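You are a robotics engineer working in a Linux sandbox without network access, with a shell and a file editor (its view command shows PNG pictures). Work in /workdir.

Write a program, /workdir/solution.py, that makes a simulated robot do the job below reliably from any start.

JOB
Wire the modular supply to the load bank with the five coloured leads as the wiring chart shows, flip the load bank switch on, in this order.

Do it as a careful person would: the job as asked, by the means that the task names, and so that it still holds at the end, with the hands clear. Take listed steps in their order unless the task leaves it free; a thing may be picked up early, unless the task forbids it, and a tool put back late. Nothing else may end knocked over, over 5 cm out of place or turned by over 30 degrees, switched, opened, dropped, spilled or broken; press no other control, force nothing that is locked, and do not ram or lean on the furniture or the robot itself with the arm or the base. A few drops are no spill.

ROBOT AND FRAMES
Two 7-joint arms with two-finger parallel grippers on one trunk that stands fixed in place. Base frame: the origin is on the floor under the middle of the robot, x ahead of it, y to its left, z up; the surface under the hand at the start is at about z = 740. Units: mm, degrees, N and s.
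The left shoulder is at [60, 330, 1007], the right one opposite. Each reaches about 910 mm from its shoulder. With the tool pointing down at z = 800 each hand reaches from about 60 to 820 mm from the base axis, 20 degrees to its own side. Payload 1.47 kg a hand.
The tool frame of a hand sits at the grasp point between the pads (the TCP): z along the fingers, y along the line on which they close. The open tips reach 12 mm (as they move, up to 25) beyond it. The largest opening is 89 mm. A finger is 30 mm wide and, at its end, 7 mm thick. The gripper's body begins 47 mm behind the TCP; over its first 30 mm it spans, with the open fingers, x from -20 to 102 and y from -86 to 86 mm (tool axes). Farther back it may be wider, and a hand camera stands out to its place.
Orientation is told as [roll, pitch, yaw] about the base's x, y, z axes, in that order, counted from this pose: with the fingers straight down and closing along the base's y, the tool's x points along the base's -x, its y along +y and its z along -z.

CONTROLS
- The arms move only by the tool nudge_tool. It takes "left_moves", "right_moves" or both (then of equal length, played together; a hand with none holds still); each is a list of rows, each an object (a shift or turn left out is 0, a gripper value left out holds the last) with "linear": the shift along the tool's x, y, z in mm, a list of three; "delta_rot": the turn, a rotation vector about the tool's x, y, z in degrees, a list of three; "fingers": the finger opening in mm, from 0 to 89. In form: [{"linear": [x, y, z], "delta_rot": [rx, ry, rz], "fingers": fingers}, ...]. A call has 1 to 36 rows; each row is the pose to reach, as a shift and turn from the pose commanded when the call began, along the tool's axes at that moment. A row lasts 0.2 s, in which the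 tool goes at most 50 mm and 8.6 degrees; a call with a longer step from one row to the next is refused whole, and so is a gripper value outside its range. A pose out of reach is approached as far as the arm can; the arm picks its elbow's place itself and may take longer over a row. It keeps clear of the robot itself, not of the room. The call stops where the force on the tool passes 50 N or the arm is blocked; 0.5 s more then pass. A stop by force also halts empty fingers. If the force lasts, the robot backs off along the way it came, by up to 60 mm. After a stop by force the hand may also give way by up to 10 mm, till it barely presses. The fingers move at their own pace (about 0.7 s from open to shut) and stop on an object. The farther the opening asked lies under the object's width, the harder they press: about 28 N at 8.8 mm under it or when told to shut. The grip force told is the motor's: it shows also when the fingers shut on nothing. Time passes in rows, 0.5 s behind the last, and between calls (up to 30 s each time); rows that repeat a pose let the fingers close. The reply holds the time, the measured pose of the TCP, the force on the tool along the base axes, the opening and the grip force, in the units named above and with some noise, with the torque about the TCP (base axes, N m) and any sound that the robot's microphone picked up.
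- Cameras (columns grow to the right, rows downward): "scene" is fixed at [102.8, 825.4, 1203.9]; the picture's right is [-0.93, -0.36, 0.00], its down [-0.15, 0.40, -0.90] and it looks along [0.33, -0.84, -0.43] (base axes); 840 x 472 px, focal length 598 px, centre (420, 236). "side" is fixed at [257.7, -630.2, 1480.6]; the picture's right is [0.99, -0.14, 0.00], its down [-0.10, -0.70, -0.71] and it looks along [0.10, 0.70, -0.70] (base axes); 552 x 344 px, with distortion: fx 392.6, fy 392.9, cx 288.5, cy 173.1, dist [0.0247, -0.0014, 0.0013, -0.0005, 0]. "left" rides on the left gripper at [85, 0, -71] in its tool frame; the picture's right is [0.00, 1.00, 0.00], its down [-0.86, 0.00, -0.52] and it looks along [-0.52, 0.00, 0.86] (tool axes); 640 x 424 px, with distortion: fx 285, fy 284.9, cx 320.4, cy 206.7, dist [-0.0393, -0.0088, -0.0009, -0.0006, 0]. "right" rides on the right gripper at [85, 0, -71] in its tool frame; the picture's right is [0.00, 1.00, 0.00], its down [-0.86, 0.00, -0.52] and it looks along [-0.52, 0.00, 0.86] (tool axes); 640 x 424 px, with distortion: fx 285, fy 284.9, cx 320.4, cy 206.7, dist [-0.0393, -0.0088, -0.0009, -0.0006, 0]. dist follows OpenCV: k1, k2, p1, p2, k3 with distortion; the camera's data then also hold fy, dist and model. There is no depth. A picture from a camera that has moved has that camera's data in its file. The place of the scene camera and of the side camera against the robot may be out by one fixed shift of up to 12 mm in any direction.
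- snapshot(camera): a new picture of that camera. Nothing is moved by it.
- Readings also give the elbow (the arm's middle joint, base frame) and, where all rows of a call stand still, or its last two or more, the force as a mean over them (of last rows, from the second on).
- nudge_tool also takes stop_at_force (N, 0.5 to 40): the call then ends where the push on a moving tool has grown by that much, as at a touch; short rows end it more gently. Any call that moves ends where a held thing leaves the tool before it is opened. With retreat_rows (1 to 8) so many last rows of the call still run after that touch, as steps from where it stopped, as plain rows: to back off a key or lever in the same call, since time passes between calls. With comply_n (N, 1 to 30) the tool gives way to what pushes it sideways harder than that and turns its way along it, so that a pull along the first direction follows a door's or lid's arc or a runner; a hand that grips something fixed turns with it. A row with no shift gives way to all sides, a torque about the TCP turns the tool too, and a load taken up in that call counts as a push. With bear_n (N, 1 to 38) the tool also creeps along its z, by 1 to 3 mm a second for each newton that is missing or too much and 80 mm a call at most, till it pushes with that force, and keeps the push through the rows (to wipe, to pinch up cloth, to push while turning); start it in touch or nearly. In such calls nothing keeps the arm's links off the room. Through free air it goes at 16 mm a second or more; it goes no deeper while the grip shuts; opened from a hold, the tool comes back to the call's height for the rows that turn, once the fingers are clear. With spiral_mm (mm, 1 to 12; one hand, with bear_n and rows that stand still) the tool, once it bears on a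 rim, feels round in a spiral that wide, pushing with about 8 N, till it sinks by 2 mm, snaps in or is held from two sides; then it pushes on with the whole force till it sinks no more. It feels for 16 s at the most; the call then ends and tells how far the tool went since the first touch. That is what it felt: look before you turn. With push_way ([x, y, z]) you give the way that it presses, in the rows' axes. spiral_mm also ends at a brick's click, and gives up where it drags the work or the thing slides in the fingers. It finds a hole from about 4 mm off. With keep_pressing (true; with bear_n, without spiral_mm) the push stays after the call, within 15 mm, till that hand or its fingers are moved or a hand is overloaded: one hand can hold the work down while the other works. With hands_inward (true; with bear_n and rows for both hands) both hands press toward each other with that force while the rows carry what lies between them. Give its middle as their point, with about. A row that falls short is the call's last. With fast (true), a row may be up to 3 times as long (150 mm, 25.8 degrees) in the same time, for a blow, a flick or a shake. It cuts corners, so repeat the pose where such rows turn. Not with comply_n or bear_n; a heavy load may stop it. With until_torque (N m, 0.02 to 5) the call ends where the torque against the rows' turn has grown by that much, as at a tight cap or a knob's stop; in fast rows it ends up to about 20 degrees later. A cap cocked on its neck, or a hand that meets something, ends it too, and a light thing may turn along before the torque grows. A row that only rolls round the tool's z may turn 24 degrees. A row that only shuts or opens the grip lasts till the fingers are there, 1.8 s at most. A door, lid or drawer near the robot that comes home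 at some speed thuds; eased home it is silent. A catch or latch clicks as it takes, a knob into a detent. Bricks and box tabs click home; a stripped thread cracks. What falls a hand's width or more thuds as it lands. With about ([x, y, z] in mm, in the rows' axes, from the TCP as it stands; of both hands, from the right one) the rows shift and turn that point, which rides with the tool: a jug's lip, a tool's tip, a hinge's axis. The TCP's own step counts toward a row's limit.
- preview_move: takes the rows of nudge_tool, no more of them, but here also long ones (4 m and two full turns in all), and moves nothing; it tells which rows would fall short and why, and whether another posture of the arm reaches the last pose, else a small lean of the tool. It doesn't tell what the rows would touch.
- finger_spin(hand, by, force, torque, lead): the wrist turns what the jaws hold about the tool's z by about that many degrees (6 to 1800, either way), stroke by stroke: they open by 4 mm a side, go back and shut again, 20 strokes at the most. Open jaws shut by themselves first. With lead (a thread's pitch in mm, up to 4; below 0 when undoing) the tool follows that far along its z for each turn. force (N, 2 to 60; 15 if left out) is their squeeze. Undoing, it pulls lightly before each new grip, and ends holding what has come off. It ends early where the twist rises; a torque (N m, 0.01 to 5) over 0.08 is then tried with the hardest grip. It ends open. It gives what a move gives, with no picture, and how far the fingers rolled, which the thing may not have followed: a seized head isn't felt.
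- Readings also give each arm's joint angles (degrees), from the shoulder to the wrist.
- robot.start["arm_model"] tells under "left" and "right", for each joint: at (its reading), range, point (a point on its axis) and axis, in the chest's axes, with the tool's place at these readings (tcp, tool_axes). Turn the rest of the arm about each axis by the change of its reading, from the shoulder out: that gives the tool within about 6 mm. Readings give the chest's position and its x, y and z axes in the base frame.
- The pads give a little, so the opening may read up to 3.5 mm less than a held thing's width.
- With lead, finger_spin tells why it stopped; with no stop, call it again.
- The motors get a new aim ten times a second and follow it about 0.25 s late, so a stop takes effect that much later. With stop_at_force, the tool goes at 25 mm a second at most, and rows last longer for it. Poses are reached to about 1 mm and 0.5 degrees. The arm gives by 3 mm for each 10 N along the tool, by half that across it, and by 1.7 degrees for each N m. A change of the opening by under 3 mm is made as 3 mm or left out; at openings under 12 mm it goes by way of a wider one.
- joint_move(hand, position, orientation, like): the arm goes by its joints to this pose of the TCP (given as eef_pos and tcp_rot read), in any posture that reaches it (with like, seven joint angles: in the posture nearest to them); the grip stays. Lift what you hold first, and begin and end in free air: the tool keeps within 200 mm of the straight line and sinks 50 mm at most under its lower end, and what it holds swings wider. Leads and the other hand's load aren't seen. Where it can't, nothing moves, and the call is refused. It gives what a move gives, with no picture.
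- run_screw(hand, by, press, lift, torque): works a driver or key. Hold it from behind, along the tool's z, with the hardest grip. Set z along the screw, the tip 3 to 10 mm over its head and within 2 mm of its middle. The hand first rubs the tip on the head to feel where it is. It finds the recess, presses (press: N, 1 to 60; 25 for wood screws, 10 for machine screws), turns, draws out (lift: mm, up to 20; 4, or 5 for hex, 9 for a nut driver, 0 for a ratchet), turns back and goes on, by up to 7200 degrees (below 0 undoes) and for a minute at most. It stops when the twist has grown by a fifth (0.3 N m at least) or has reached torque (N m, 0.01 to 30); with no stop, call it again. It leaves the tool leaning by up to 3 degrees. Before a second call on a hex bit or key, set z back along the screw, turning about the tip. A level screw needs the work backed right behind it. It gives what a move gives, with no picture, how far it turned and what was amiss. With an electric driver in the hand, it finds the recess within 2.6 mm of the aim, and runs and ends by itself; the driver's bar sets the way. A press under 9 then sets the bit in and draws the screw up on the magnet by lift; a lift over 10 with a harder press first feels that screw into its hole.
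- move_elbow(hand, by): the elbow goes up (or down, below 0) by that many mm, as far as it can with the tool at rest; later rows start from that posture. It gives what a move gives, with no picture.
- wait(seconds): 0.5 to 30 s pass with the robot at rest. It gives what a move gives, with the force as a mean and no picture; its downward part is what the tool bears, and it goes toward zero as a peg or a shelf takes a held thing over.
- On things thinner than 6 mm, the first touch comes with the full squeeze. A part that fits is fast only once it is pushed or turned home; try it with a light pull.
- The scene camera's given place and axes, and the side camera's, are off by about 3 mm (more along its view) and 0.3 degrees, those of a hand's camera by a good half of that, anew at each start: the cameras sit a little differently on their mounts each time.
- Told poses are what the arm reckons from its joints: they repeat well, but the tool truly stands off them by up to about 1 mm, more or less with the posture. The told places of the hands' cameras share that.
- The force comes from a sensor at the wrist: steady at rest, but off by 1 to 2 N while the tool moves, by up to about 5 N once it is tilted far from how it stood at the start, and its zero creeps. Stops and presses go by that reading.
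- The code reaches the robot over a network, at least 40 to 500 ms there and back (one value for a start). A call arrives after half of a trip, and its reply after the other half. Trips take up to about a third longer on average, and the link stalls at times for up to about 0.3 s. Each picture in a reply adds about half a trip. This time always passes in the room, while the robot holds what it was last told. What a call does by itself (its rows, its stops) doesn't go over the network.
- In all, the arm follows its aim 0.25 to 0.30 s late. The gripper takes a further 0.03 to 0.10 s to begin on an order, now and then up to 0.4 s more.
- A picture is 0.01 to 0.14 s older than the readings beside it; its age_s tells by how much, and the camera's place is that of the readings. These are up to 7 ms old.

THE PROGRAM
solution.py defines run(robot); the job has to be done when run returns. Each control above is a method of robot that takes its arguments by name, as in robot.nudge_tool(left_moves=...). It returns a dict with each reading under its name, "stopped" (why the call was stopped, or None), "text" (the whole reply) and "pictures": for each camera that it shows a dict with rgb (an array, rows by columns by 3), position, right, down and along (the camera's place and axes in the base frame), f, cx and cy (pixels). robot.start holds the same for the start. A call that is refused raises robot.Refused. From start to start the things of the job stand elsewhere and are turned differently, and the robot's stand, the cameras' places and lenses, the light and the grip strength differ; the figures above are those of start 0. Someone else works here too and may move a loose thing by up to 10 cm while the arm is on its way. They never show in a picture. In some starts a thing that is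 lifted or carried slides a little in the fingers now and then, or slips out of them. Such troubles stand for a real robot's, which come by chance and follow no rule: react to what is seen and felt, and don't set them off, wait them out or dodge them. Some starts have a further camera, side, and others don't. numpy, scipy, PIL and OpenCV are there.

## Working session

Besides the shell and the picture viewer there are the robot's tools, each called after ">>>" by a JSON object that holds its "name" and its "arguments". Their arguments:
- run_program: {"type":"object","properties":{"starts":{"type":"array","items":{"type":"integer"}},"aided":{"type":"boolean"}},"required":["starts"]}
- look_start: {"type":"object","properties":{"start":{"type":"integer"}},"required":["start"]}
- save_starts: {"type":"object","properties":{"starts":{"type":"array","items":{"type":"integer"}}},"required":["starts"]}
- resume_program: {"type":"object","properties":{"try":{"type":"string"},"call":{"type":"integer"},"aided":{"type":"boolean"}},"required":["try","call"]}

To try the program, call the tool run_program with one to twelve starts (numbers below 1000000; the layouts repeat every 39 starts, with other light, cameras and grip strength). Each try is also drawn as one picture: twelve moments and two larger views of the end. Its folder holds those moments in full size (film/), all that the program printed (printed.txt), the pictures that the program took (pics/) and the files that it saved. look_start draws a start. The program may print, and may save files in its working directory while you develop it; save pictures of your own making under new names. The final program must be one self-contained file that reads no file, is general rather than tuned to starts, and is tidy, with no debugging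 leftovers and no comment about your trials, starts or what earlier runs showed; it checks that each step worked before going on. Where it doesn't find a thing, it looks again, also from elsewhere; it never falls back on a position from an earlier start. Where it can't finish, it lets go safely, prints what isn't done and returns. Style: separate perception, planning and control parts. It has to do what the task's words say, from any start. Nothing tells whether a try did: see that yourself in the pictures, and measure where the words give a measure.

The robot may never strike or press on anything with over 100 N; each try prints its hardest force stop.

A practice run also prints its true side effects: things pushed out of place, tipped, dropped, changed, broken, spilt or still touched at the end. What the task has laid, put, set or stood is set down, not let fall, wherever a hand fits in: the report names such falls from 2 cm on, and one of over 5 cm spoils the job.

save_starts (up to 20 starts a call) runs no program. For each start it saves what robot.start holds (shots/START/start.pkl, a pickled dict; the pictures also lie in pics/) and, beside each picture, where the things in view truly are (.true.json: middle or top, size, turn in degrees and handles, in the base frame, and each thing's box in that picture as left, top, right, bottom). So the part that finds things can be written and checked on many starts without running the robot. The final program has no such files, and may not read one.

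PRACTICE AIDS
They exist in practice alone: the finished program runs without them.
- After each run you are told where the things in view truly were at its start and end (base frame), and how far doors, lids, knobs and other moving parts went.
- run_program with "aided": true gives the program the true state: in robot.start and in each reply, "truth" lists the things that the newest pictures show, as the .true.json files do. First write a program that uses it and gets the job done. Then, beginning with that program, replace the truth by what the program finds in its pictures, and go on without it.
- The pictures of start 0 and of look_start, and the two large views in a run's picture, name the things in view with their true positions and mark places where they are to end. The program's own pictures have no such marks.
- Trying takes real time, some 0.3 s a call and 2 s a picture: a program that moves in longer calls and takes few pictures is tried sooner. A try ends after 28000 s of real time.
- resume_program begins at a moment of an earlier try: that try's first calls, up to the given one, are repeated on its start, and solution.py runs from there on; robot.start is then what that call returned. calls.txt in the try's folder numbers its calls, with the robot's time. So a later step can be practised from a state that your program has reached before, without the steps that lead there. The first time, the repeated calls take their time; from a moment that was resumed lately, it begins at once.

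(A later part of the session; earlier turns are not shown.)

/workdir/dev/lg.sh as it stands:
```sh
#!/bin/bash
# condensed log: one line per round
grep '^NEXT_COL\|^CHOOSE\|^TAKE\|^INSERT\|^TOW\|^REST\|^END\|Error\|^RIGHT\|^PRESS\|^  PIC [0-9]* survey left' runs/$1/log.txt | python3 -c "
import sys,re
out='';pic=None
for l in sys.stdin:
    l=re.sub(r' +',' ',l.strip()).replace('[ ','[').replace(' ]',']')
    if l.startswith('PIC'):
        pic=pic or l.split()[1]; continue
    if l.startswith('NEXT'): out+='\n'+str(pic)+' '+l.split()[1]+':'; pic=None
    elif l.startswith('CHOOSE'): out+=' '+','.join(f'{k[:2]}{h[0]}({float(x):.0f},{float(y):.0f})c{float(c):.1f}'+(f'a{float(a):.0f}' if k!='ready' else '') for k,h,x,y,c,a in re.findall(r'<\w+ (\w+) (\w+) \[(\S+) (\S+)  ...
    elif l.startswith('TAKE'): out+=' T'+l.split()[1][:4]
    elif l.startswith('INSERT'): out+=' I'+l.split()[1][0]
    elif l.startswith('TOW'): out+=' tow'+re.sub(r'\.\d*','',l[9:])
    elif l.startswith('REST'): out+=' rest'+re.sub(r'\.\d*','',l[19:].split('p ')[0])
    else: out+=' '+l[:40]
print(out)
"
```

>>> {"name": "resume_program", "arguments": {"try": "011_start17", "call": 74, "aided": true}}

```text
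start 17: the program ran to its end; ended at 332 s after 122 calls; force stops 0; side effects: none; picture: runs/012_start17/film.png
truly, at the start (base frame, mm): red supply lead middle [547.0, -23.0, 743.0]; red lead plug middle [535.0, 210.0, 747.0], turned 3.0 degrees; red lead plug middle [558.0, -255.0, 747.0], turned -179.0 degrees; yellow supply lead middle [574.0, 147.0, 743.0]; yellow lead plug middle [584.0, 380.0, 747.0], turned -5.0 degrees; yellow lead plug middle [564.0, -86.0, 751.0], turned 177.0 degrees; blue supply lead middle [486.0, 52.0, 743.0]; blue lead plug middle [517.0, 283.0, 747.0], turned -8.0 degrees; blue lead plug middle [452.0, -179.0, 747.0], turned 172.0 degrees; white supply lead middle [398.0, 94.0, 743.0]; white lead plug middle [404.0, 327.0, 747.0], turned -2.0 degrees; white lead plug middle [391.0, -140.0, 747.0], turned 178.0 degrees; orange supply lead middle [348.0, 27.0, 743.0]; orange lead plug middle [346.0, 260.0, 747.0], turned 1.0 degrees; orange lead plug middle [354.0, -206.0, 747.0], turned -179.0 degrees; load bank switch middle [628.0, -73.0, 833.0], slid to 0.0 (shut 0.0, open 24.0)
truly, at the end (base frame, mm): red supply lead middle [486.0, -166.0, 749.0]; red lead plug middle [501.0, 52.0, 747.0], turned -24.0 degrees; red lead plug middle [592.0, -358.0, 747.0], turned -127.0 degrees; yellow supply lead middle [490.0, 216.0, 747.0]; yellow lead plug middle [493.0, 449.0, 747.0], turned 0.0 degrees; yellow lead plug middle [513.0, -13.0, 749.0], turned -159.0 degrees; blue supply lead middle [483.0, 51.0, 743.0]; blue lead plug middle [515.0, 282.0, 747.0], turned -8.0 degrees; blue lead plug middle [452.0, -180.0, 747.0], turned 173.0 degrees; white supply lead middle [398.0, 94.0, 743.0];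 white lead plug middle [404.0, 327.0, 747.0], turned -2.0 degrees; white lead plug middle [391.0, -140.0, 747.0], turned 178.0 degrees; orange supply lead middle [348.0, 27.0, 743.0]; orange lead plug middle [346.0, 260.0, 747.0], turned 1.0 degrees; orange lead plug middle [354.0, -206.0, 747.0], turned -179.0 degrees; load bank switch middle [628.0, -73.0, 833.0], slid to 0.0 (shut 0.0, open 24.0)
truly, parts that move: load bank switch slides from 0 (shut) to 24 (open) mm: 0 at the start, 0 to 0 on the way, 0 at the end
ame': 'red lead plug', 'centre': [502.0, 54.0, 749.0], 'size': [17.0, 14.0, 42.0], 'yaw': -19.0, 'tilt': 90, 'foot_top_z': [740.0, 758.0]}, {'name': 'red lead plug', 'centre': [592.0, -358.0, 747.0], 'size': [17.0, 14.0, 42.0], 'yaw': -125.0, 'tilt': 90, 'foot_top_z': [740.0, 754.0]}, {'name': 'yellow supply lead', 'centre': [514.0, 244.0, 750.0], 'corners': [[497.0, 456.0, 749.0], [563.0, 38.0, 748.0], [563.0, 38.0, 748.0], [497.0, 456.0, 749.0]], 'top_z': 757.0}, {'name': 'yellow lead plug', 'centre': [497.0, 476.0, 749.0], 'size': [17.0, 14.0, 42.0], 'yaw': 25.0, 'tilt': 90, 'foot_top_z': [740.0, 757.0]}, {'name': 'yellow lead plug', 'centre': [569.0, 19.0, 748.0], 'size': [17.0, 14.0, 42.0], 'yaw': -145.0, 'tilt': 90, 'foot_top_z': [740.0, 757.0]}, {'name': 'blue supply lead', 'centre': [485.0, 52.0, 743.0], 'corners': [[455.0, -159.0, 747.0], [455.0, -159.0, 747.0], [512.0, 263.0, 747.0], [512.0, 263.0, 747.0]], 'top_z': 747.0}, {'name': 'blue lead plug', 'centre': [515.0, 283.0, 747.0], 'size': [17.0, 14.0, 42.0], 'yaw': -9.0, 'tilt': 91, 'foot_top_z': [740.0, 754.0]}, {'name': 'blue lead plug', 'centre': [452.0, -179.0, 747.0], 'size': [17.0, 14.0, 42.0], 'yaw': 172.0, 'tilt': 90, 'foot_top_z': [740.0, 754.0]}, {'name': 'white supply lead', 'centre':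 [398.0, 94.0, 743.0], 'corners': [[391.0, -119.0, 747.0], [391.0, -119.0, 747.0], [403.0, 307.0, 747.0], [403.0, 307.0, 747.0]], 'top_z': 747.0}, {'name': 'white lead plug', 'centre': [404.0, 327.0, 747.0], 'size': [17.0, 14.0, 42.0], 'yaw': -2.0, 'tilt': 90, 'foot_top_z': [740.0, 754.0]}, {'name': 'white lead plug', 'centre': [391.0, -140.0, 747.0], 'size': [17.0, 14.0, 42.0], 'yaw': 178.0, 'tilt': 90, 'foot_top_z': [740.0, 754.0]}, {'name': 'orange supply lead', 'centre': [348.0, 27.0, 743.0], 'corners': [[346.0, 240.0, 747.0], [354.0, -186.0, 747.0], [354.0, -186.0, 747.0], [346.0, 240.0, 747.0]], 'top_z': 747.0}, {'name': 'orange lead plug', 'centre': [346.0, 260.0, 747.0], 'size': [17.0, 14.0, 42.0], 'yaw': 1.0, 'tilt': 90, 'foot_top_z': [740.0, 754.0]}, {'name': 'orange lead plug', 'centre': [354.0, -206.0, 747.0], 'size': [17.0, 14.0, 42.0], 'yaw': -179.0, 'tilt': 90, 'foot_top_z': [740.0, 754.0]}, {'name': 'load bank switch', 'centre': [628.0, -73.0, 833.0], 'handles': [[628.0, -73.0, 835.0]], 'moves': 'slides', 'axis': [0.0, -1.0, 0.0], 'now': 0.0, 'shut_open': [0.0, 24.0]}], 'pictures': {}}
Not done: debug cap. Leads not wired: red, orange, yellow, blue, white. The switch isn't seen to be on.
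```

```bash
cd /workdir && sed -i 's/cost (\\S+) along/risk (\\S+) cost \\S+ along/; s/c{float(c):.1f}/r{float(c):.1f}/' dev/lg.sh; dev/lg.sh 012_start17; cut -c1-700 runs/012_start17/printed.txt; grep -A14 '^ROLLING' runs/012_start17/log.txt | sed 's/  */ /g; s/\[ /[/g' | cut -c1-170; python3 dev/rd.py 012_start17 maps 3 0.75
```

```text
9 red: bol(-63,185)r0.3a-16,rer(-30,-287)r0.0 TNone
16 red: bol(-61,162)r0.8a7,rer(-30,-287)r0.0 TNone
23 red: col(-46,5)r1.0a144,rer(-30,-287)r0.0 tow [-80 -149] T4.40
30 yellow: rel(-89,429)r0.0,rer(-20,-13)r0.0 T14.0 rest [-89 405 7] h 90 
37 yellow: rel(-93,400)r0.0,bor(-42,-36)r0.0a18 T18.4 rest [-73 -49 7] h 291  END 332.1 real 275.3936679363251 cpu 16.
{'stopped': None, 'text': 'every row is in reach', 'every row is in reach': '', 'truth': [{'name': 'red supply lead', 'centre': [488.0, -166.0, 749.0], 'corners': [[495.0, 35.0, 749.0], [565.0, -340.0, 746.0], [575.0, -346.0, 747.0], [495.0, 35.0, 749.0]], 'top_z': 757.0}, {'name': 'red lead plug', 'centre': [502.0, 54.0, 749.0], 'size': [17.0, 14.0, 42.0], 'yaw': -19.0, 'tilt': 90, 'foot_top_z': [740.0, 758.0]}, {'name': 'red lead plug', 'centre': [592.0, -358.0, 747.0], 'size': [17.0, 14.0, 42.0], 'yaw': -125.0, 'tilt': 90, 'foot_top_z': [740.0, 754.0]}, {'name': 'yellow supply lead', 'centre': [514.0, 244.0, 750.0], 'corners': [[497.0, 456.0, 749.0], [563.0, 38.0, 748.0], [563.0, 38.0, 74
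{'stopped': None, 'text': 'every row is in reach', 'every row is in reach': '', 'truth': [{'name': 'red supply lead', 'centre': [488.0, -166.0, 749.0], 'corners': [[495.0, 35.0, 749.0], [565.0, -340.0, 746.0], [575.0, -346.0, 747.0], [495.0, 35.0, 749.0]], 'top_z': 757.0}, {'name': 'red lead plug', 'centre': [502.0, 54.0, 749.0], 'size': [17.0, 14.0, 42.0], 'yaw': -19.0, 'tilt': 90, 'foot_top_z': [740.0, 758.0]}, {'name': 'red lead plug', 'centre': [592.0, -358.0, 747.0], 'size': [17.0, 14.0, 42.0], 'yaw': -125.0, 'tilt': 90, 'foot_top_z': [740.0, 754.0]}, {'name': 'yellow supply lead', 'centre': [514.0, 244.0, 750.0], 'corners': [[497.0, 456.0, 749.0], [563.0, 38.0, 748.0], [563.0, 38.0, 74
Not done: debug cap. Leads not wired: red, orange, yellow, blue, white. The switch isn't seen to be on.
ROLLING_POSES [[-109.4 398.2 24.1 -51. 0. 90.5], [-69.6 398.6 24.1 51. 0. 90.5]] 
 mv 269.1 lower_to left [-109.4 398.2 46.1 -51. 0. 90.5] err [0.2 0.3 -0.4 0.3 0. 0. ] F [0.3 0. 0. ] w 14.0 g 28.1 J7 -121.3 
 mv 271.1 lower_to left [-109.4 398.2 24.1 -51. 0. 90.5] err [0.2 -0.4 3. 0.3 0.1 0. ] F [-0.1 0. 1.3] w 14.0 g 28.0 J7 -123.7 stopped in row 1 (left hand): the force on 
 mv 272.7 roll_over left [-109.2 397.9 28.6 -50.7 0.1 90.5] err [-0.3 0.4 0.2 -0.2 -0.1 0. ] F [1.2 -0.7 2.1] w 18.9 g 0.1 J7 -123.5 
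 mv 274.5 roll_over left [-134.1 397.6 28.6 -50.7 0.1 90.5] err [0.8 0.3 -0.1 -0.3 -0.2 0. ] F [1.3 0. 2.5] w 18.9 g 0.0 J7 -124.1 
 mv 275.9 roll_over left [-134.1 397.6 36.6 -50.7 0.1 90.5] err [-0.3 0.3 -1.1 -0.2 -0.1 0. ] F [0.3 -0.2 0.3] w 25.5 g 0.1 J7 -122.8 
 mv 280.1 rise left [-157.3 397.5 135. 0. 0. 90.5] err [-0.2 -0.3 -1. -0.3 0. 0. ] F [-0.1 0. 0.3] w 25.5 g 0.0 J7 -75.7 
 mv 283.7 survey left [-45. 200. 275. 0. 12. 0.] err [-1.8 -0.6 -0.5 0.1 0.1 -0.1] F [0.3 -0.2 0.4] w 88.8 g 0.1 J7 -142.8 
 mv 283.7 survey right [-45. -200. 275. 0. 12. 0.] err [0. -0.2 0.2 -0.1 0.1 0. ] F [0.6 -0.2 -0.8] w 88.3 g 0.1 J7 -157.3 
 PIC 37 survey left
 PIC 38 survey right
 mv 286.6 survey left [-217.1 200. 275. 0. 12. 0. ] err [-1.9 -0.1 -1.4 0.2 -0.3 0.1] F [-0.1 -0.1 0.4] w 88.8 g 0.2 J7 -130.6 
 mv 286.6 survey right [-217.1 -200. 275. 0. 12. 0. ] err [-0.2 -0.8 -0.5 -0.1 0. -0.1] F [0.7 -0.1 -1. ] w 88.3 g 0.1 J7 -162.7 
 PIC 39 survey left
 PIC 40 survey right
```

View /workdir/v/a.png

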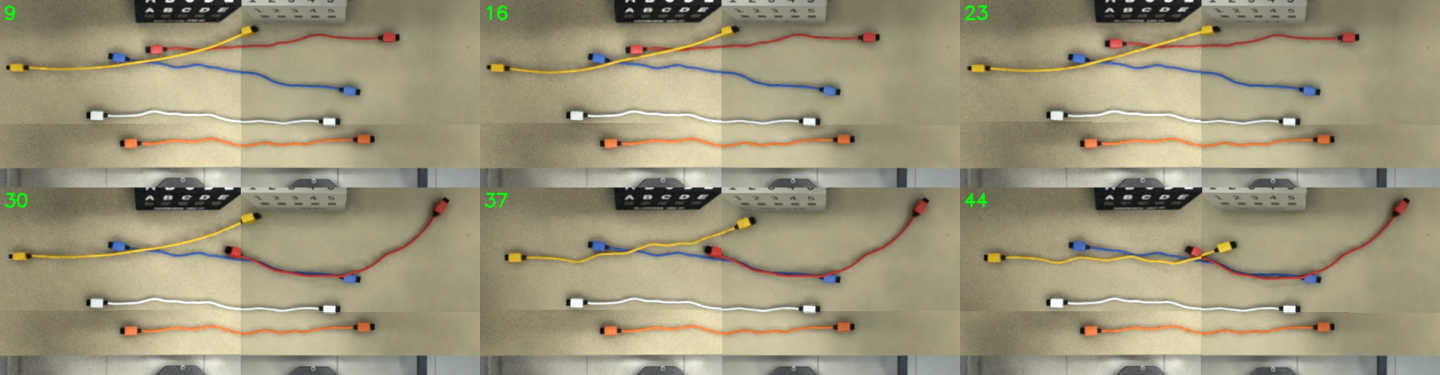

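```bash
cd /workdir && ls && wc -l src/*.py && cat build.py && cat dev/debug.py && cat src/a_head.py
```

```text
build.py
dev
mont.py
pics
runs
sheet.py
shots
solution.py
src
start0
t1.py
t2.py
t3.py
t4.py
t5.py
t6.py
t7.py
t8.py
v
  167 src/a_head.py
  492 src/b_perception.py
  291 src/c_planning.py
  229 src/d_control.py
  339 src/e_job.py
 1518 total
import sys,glob
parts=sorted(glob.glob('src/[a-e]_*.py'))
s=''.join(open(p).read() for p in parts).rstrip()+'\n'
open('dev/sol.py','w').write(s)
for extra in sys.argv[1:]:
    if extra!='final': s+='\n\n'+open(extra).read()
if len(sys.argv)>1: open('solution.py','w').write(s)
import pickle, sys, time, traceback
np.set_printoptions(precision=1, suppress=True, linewidth=220)
CAP = 330
_LOG = open('log.txt', 'w'); _S = {'n': 0, 'rig': None, 'truth': [], 'calls': 0}
def log(*a):
    print(*a, file=_LOG, flush=True)
def _who():
    names = [f.name for f in traceback.extract_stack() if f.name not in ('_who', '_look', '_move', 'go', 'shift', 'travel', 'wrapper', '<dictcomp>', '<listcomp>', 'look_with_both')]
    return names[-1]
_look0, _move0 = Rig.look, Rig.move
def _look(self, hand):
    p = _look0(self, hand); _S['rig'] = self
    lens = {k: v for k, v in p.lens.items() if k != 'rgb'}
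    T = _S.get('snap', {}).get('truth') or []
    T = [dict(t, centre=(np.array(t['centre']) - self.origin) @ turn(self.yaw)) for t in T if 'centre' in t]
    _S['truth'] = T
    with open('data.pkl', 'ab') as f:
        pickle.dump(dict(png=cv2.imencode('.png', p.lens['rgb'])[1], lens=lens, position=p.position, axes=p.axes, tool=p.tool, width=self.width(hand),
                         chroma=p.table_chroma, cam=hand, tag=_who(), truth=T), f)
    log('  PIC', _S['n'], _who(), hand); _S['n'] += 1
    return p
def _move(self, paths, fingers=None, guard=None, hold=0):
    n0 = len(self.sounds); ok = _move0(self, paths, fingers, guard, hold)
    for h in paths:
        log('    mv', f"{self.reply['clock']:.1f}", _who(), h, np.array(paths[h][-1]), 'err', self.tool(h) - paths[h][-1], 'F', self.force(h), 'w', self.width(h), 'g', self.reply[h + '_grip_force'], 'J7', self.reply[h + '_joint angles'][6], self.sounds[n0:], (self.reply['stopped'] or '')[:70])
    return ok
Rig.look, Rig.move = _look, _move
def _fmt(v):
    if isinstance(v, Grasp): return f"<{v.end.colour} {v.kind} {v.hand} {v.tool} risk {v.risk:.2f} cost {v.cost:.2f} along {v.along}>"
    if isinstance(v, Plug): return f"<plug {v.centre} h {v.heading:.1f} p {v.pitch:.1f} s {v.score:.2f}>"
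    if isinstance(v, (list, tuple)): return '[' + ', '.join(map(_fmt, v)) + ']'
    if isinstance(v, float): return f"{v:.2f}"
    if isinstance(v, (np.ndarray, str, int, bool, dict, set, type(None), np.bool_)): return str(v)[:260]
    return '.'
def _true(colour, near):
    T = [t for t in _S['truth'] if t['name'].endswith((colour or '') + ' lead plug')]
    if not T: return ''
    t = min(T, key=lambda t: np.linalg.norm(t['centre'] - near))
    return f"TRUE {t['centre']} h {t['yaw'] + 90} tilt {t['tilt']} z {t['foot_top_z']}"
def _wrap(owner, name, extra=None):
    f = owner[name] if isinstance(owner, dict) else getattr(owner, name)
    def wrapper(*a, **k):
        r = f(*a, **k); log(name.upper(), _fmt(r), extra(r, *a) if extra else ''); return r
    if isinstance(owner, dict): owner[name] = wrapper
    else: setattr(owner, name, staticmethod(wrapper) if isinstance(owner.__dict__[name], staticmethod) else wrapper)
G = globals()
for _n in ('camera_offset', 'find_boxes', 'socket_shift', 'read_chart', 'tow_shift', 'resting_place', 'rolling_poses', 'knob_place', 'push_home', 'cord_in_view'): _wrap(G, _n)
_wrap(G, 'next_colour', lambda r, ends, loops, on, *_: f"{on} " + ' '.join(f"{c[0]}:{e.place[:2].round()}{'' if e.plug else '?'}" for c in ends for e in ends[c]))
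_wrap(G, 'plug_in_view', lambda r, p, c, near: _true(c, near))
_wrap(G, 'plug_in_hand', lambda r, p, a: f"ahead {a:.1f} tool {p.tool} " + _true(None, p.tool[:3] + [7, 0, -24]))
_keep0 = Rig.keep_posture
def _keep(self, hand):
    a = np.array(self.reply[hand + '_joint angles']); e = self.reply[hand + '_elbow']; _keep0(self, hand)
    log('POSTURE', f"{self.reply['clock']:.0f}", hand, a, e, '->', np.array(self.reply[hand + '_joint angles']), self.tool(hand))
    if self.reply['clock'] > CAP: raise Unfinished('debug cap')
Rig.keep_posture = _keep
_wrap(G, 'seat_gap', lambda r, p, c, s: f"{c} {s} " + _true(c, s))
_wrap(Job, 'choose_grasps'); _wrap(Job, 'take', lambda r, j, g: _fmt(g)); _wrap(Job, 'insert', lambda r, j, c, h: f"{c} {h}")
_wrap(Job, 'correct', lambda r, g, p: _fmt(g.end.plug) + ' ' + _true(g.end.colour, g.tool[:3]))
_wrap(Job, 'find_sockets', lambda r, j: '') if False else None
_run0 = run
class _Robot:
    def __init__(s, r): s._r = r
    def __getattr__(s, k): return getattr(s._r, k)
    def snapshot(s, **k):
        _S['snap'] = s._r.snapshot(**k); return _S['snap']
def run(robot):
    t = time.time(); robot = _Robot(robot)
    try: _run0(robot)
    except Exception: log(traceback.format_exc()); raise
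    finally: log('END', _S['rig'].reply['clock'], 'real', time.time() - t, 'cpu', time.process_time(), 'origin', _S['rig'].origin, _S['rig'].yaw)
"""Wire the modular supply to the load bank as the chart shows, then switch the bank on.

Parts: equipment and geometry, perception, planning, control, and the job itself.
Units are mm, degrees and N. Once the two boxes are found, everything is told in the bench
frame: its origin is on the table, midway between the boxes in the plane of their front faces,
with x into the boxes, y to the left and z up. A pose is [x, y, z, lean, pitch, yaw].
The left hand serves the supply and the right hand the load bank.
"""
import contextlib
import functools
import itertools
from dataclasses import dataclass

import cv2
import numpy as np
from scipy import ndimage, optimize, sparse
from scipy.spatial import cKDTree
from scipy.spatial.transform import Rotation

# ======================================================================================
# Equipment and geometry
# ======================================================================================

HANDS = ("left", "right")
SIDE = {"left": 1, "right": -1}
COLOURS = ("red", "orange", "yellow", "blue", "white")
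TABLE_HEIGHT = 740.0

# Blocks are given by their lowest and highest corner.
BOXES = {"left": ((0, 40, 0), (150, 210, 86)), "right": ((0, -210, 0), (150, -40, 86))}
KNOB_TRACK = ((33, -145, 86), (47, -105, 101))
CHART = ((98, -215, 86), (215, 215, 330))
CHART_FOOT, CHART_TILT = np.array([107.0, 0.0, 100.0]), 22.5
CHART_ROWS, CHART_TILE_Y = (157.5, 123.8, 90.2, 56.5, 23.0), 147.5
SOCKETS = {hand: np.array([(0.0, 125 * SIDE[hand] + 60 - 30 * k, 40.0) for k in range(5)])
           for hand in HANDS}
SOCKET_HALF_SIZE = {"left": (7.4, 5.6), "right": (6.2, 4.3)}
KNOB_OFF, KNOB_ON = np.array([40.0, -113.0, 93.0]), np.array([40.0, -137.0, 93.0])

# A plug is told by the centre of its coloured body; its black nose points along its own x.
BODY_HALF, NOSE_TIP, BOOT_END = np.array([12.0, 8.4, 7.0]), 21.0, -21.0
CORD_RADIUS, CORD_LENGTH, CORD_STEP = 2.6, 425.0, 4.0

# The fingertips' outline in the tool frame, fully open: the edges that the camera sees.
FINGER_EDGES = np.array([[(-16.4, 45.5, -11.2), (-16.4, 45.5, 9.8)],
                         [(-12.4, 45.5, 12.8), (8.6, 45.5, 12.8)],
                         [(13.6, 47.5, 12.7), (13.6, 51.0, 12.7)],
                         [(13.6, 53.3, 10.8), (13.6, 53.3, 5.8)]])
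OPEN, TIP_REACH = 89.0, 25.0

# A plug is held by its upper half, so that the fingers pass between plugs already seated:
# the TCP is then this far behind its centre and above its axis.
GRIP_BACK, GRIP_RISE = 7.0, 25.0


def other_hand(hand):
    return HANDS[hand == HANDS[0]]


def pose(position, yaw=0.0, pitch=0.0, lean=0.0):
    return np.array([*position, lean, pitch, yaw], float)


def moved(start, shift):
    return start + np.array([*shift, 0, 0, 0], float)


def turn(yaw, pitch=0.0, roll=0.0):
    return Rotation.from_euler("xyz", [roll, pitch, yaw], degrees=True).as_matrix()


def tool_axes(tool):
    return turn(tool[5], tool[4], tool[3]) * [-1, 1, -1]


def direction(heading):
    return np.array([np.cos(np.radians(heading)), np.sin(np.radians(heading)), 0.0])


def heading_of(vector):
    return np.degrees(np.arctan2(vector[1], vector[0]))


def wrapped(angle, around=0.0):
    return (angle - around + 180) % 360 - 180 + around


def grid(xs, ys, zs):
    return np.stack(np.meshgrid(xs, ys, zs, indexing="ij"), -1).reshape(-1, 3).astype(float)


def corners(block):
    return grid(*zip(*block))


def distance_to_blocks(points, blocks):
    gaps = [np.maximum(np.subtract(low, points), np.subtract(points, high)) for low, high in blocks]
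    return np.min([np.linalg.norm(np.maximum(gap, 0), axis=-1) + np.minimum(gap.max(-1), 0)
                   for gap in gaps], 0)


def finger_blocks(opening):
    """Both fingers with their links, as blocks in the tool frame."""
    inner = opening / 2
    tip = TIP_REACH - 13 * max(0.0, (opening - 30) / 59) ** 2
    blocks = [((-15, inner, tip - 42), (15, inner + 7, tip)),
              ((-8, inner, tip - 42), (8, inner + 13, tip - 8))]
    for rise, reach in ((31, 19), (41, 28), (49, 39), (57, 53 - 0.12 * opening)):
        blocks.append(((-11, inner + 4, -65), (11, inner + reach, tip - rise)))
    return blocks + [((lo[0], -hi[1], lo[2]), (hi[0], -lo[1], hi[2])) for lo, hi in blocks]


def hand_blocks(opening):
    """Fingers, palm, camera and wrist housing, as blocks in the tool frame."""
    return finger_blocks(opening) + [((-24, -51, -60), (24, 51, -46)),
                                     ((-28, -54, -86), (28, 54, -60)),
                                     ((-37, -54, -140), (37, 54, -86)),
                                     ((73, -15, -97), (112, 15, -61)),
                                     ((37, -8, -125), (73, 8, -87)),
                                     ((-57, -30, -118), (-28, 30, -78))]


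def resampled(line, spacing):
    lengths = np.r_[0, np.cumsum(np.linalg.norm(np.diff(line, axis=0), axis=1))]
    marks = np.arange(0, lengths[-1] + spacing, spacing)
    return np.stack([np.interp(marks, lengths, column) for column in line.T], 1)


def climb(score, start, steps, halvings=4):
    """Pattern search for the highest score; a step of 0 keeps that parameter fixed."""
    best, steps = np.array(start, float), np.array(steps, float)
    top = score(best)
    for _ in range(halvings):
        for _ in range(8):
            before = top
            for axis in np.flatnonzero(steps):
                for sign in (1, -1):
                    trial = best.copy()
                    trial[axis] += sign * steps[axis]
                    value = score(trial)
                    if value > top:
                        best, top = trial, value
                        break
            if top == before:
                break
        steps /= 2
    return best, top


@dataclass
class Plug:
    centre: np.ndarray
    heading: float
    pitch: float = 0.0
    score: float = 0.0

    def at(self, along):
        """The point on the plug's axis that far from its centre toward the nose."""
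        return self.centre + along * turn(self.heading, self.pitch)[:, 0]


@dataclass
class Lead:
    """What a look over the table shows of one lead; the cord runs from end 0 to end 1."""
    cord: np.ndarray
    plugs: list
```

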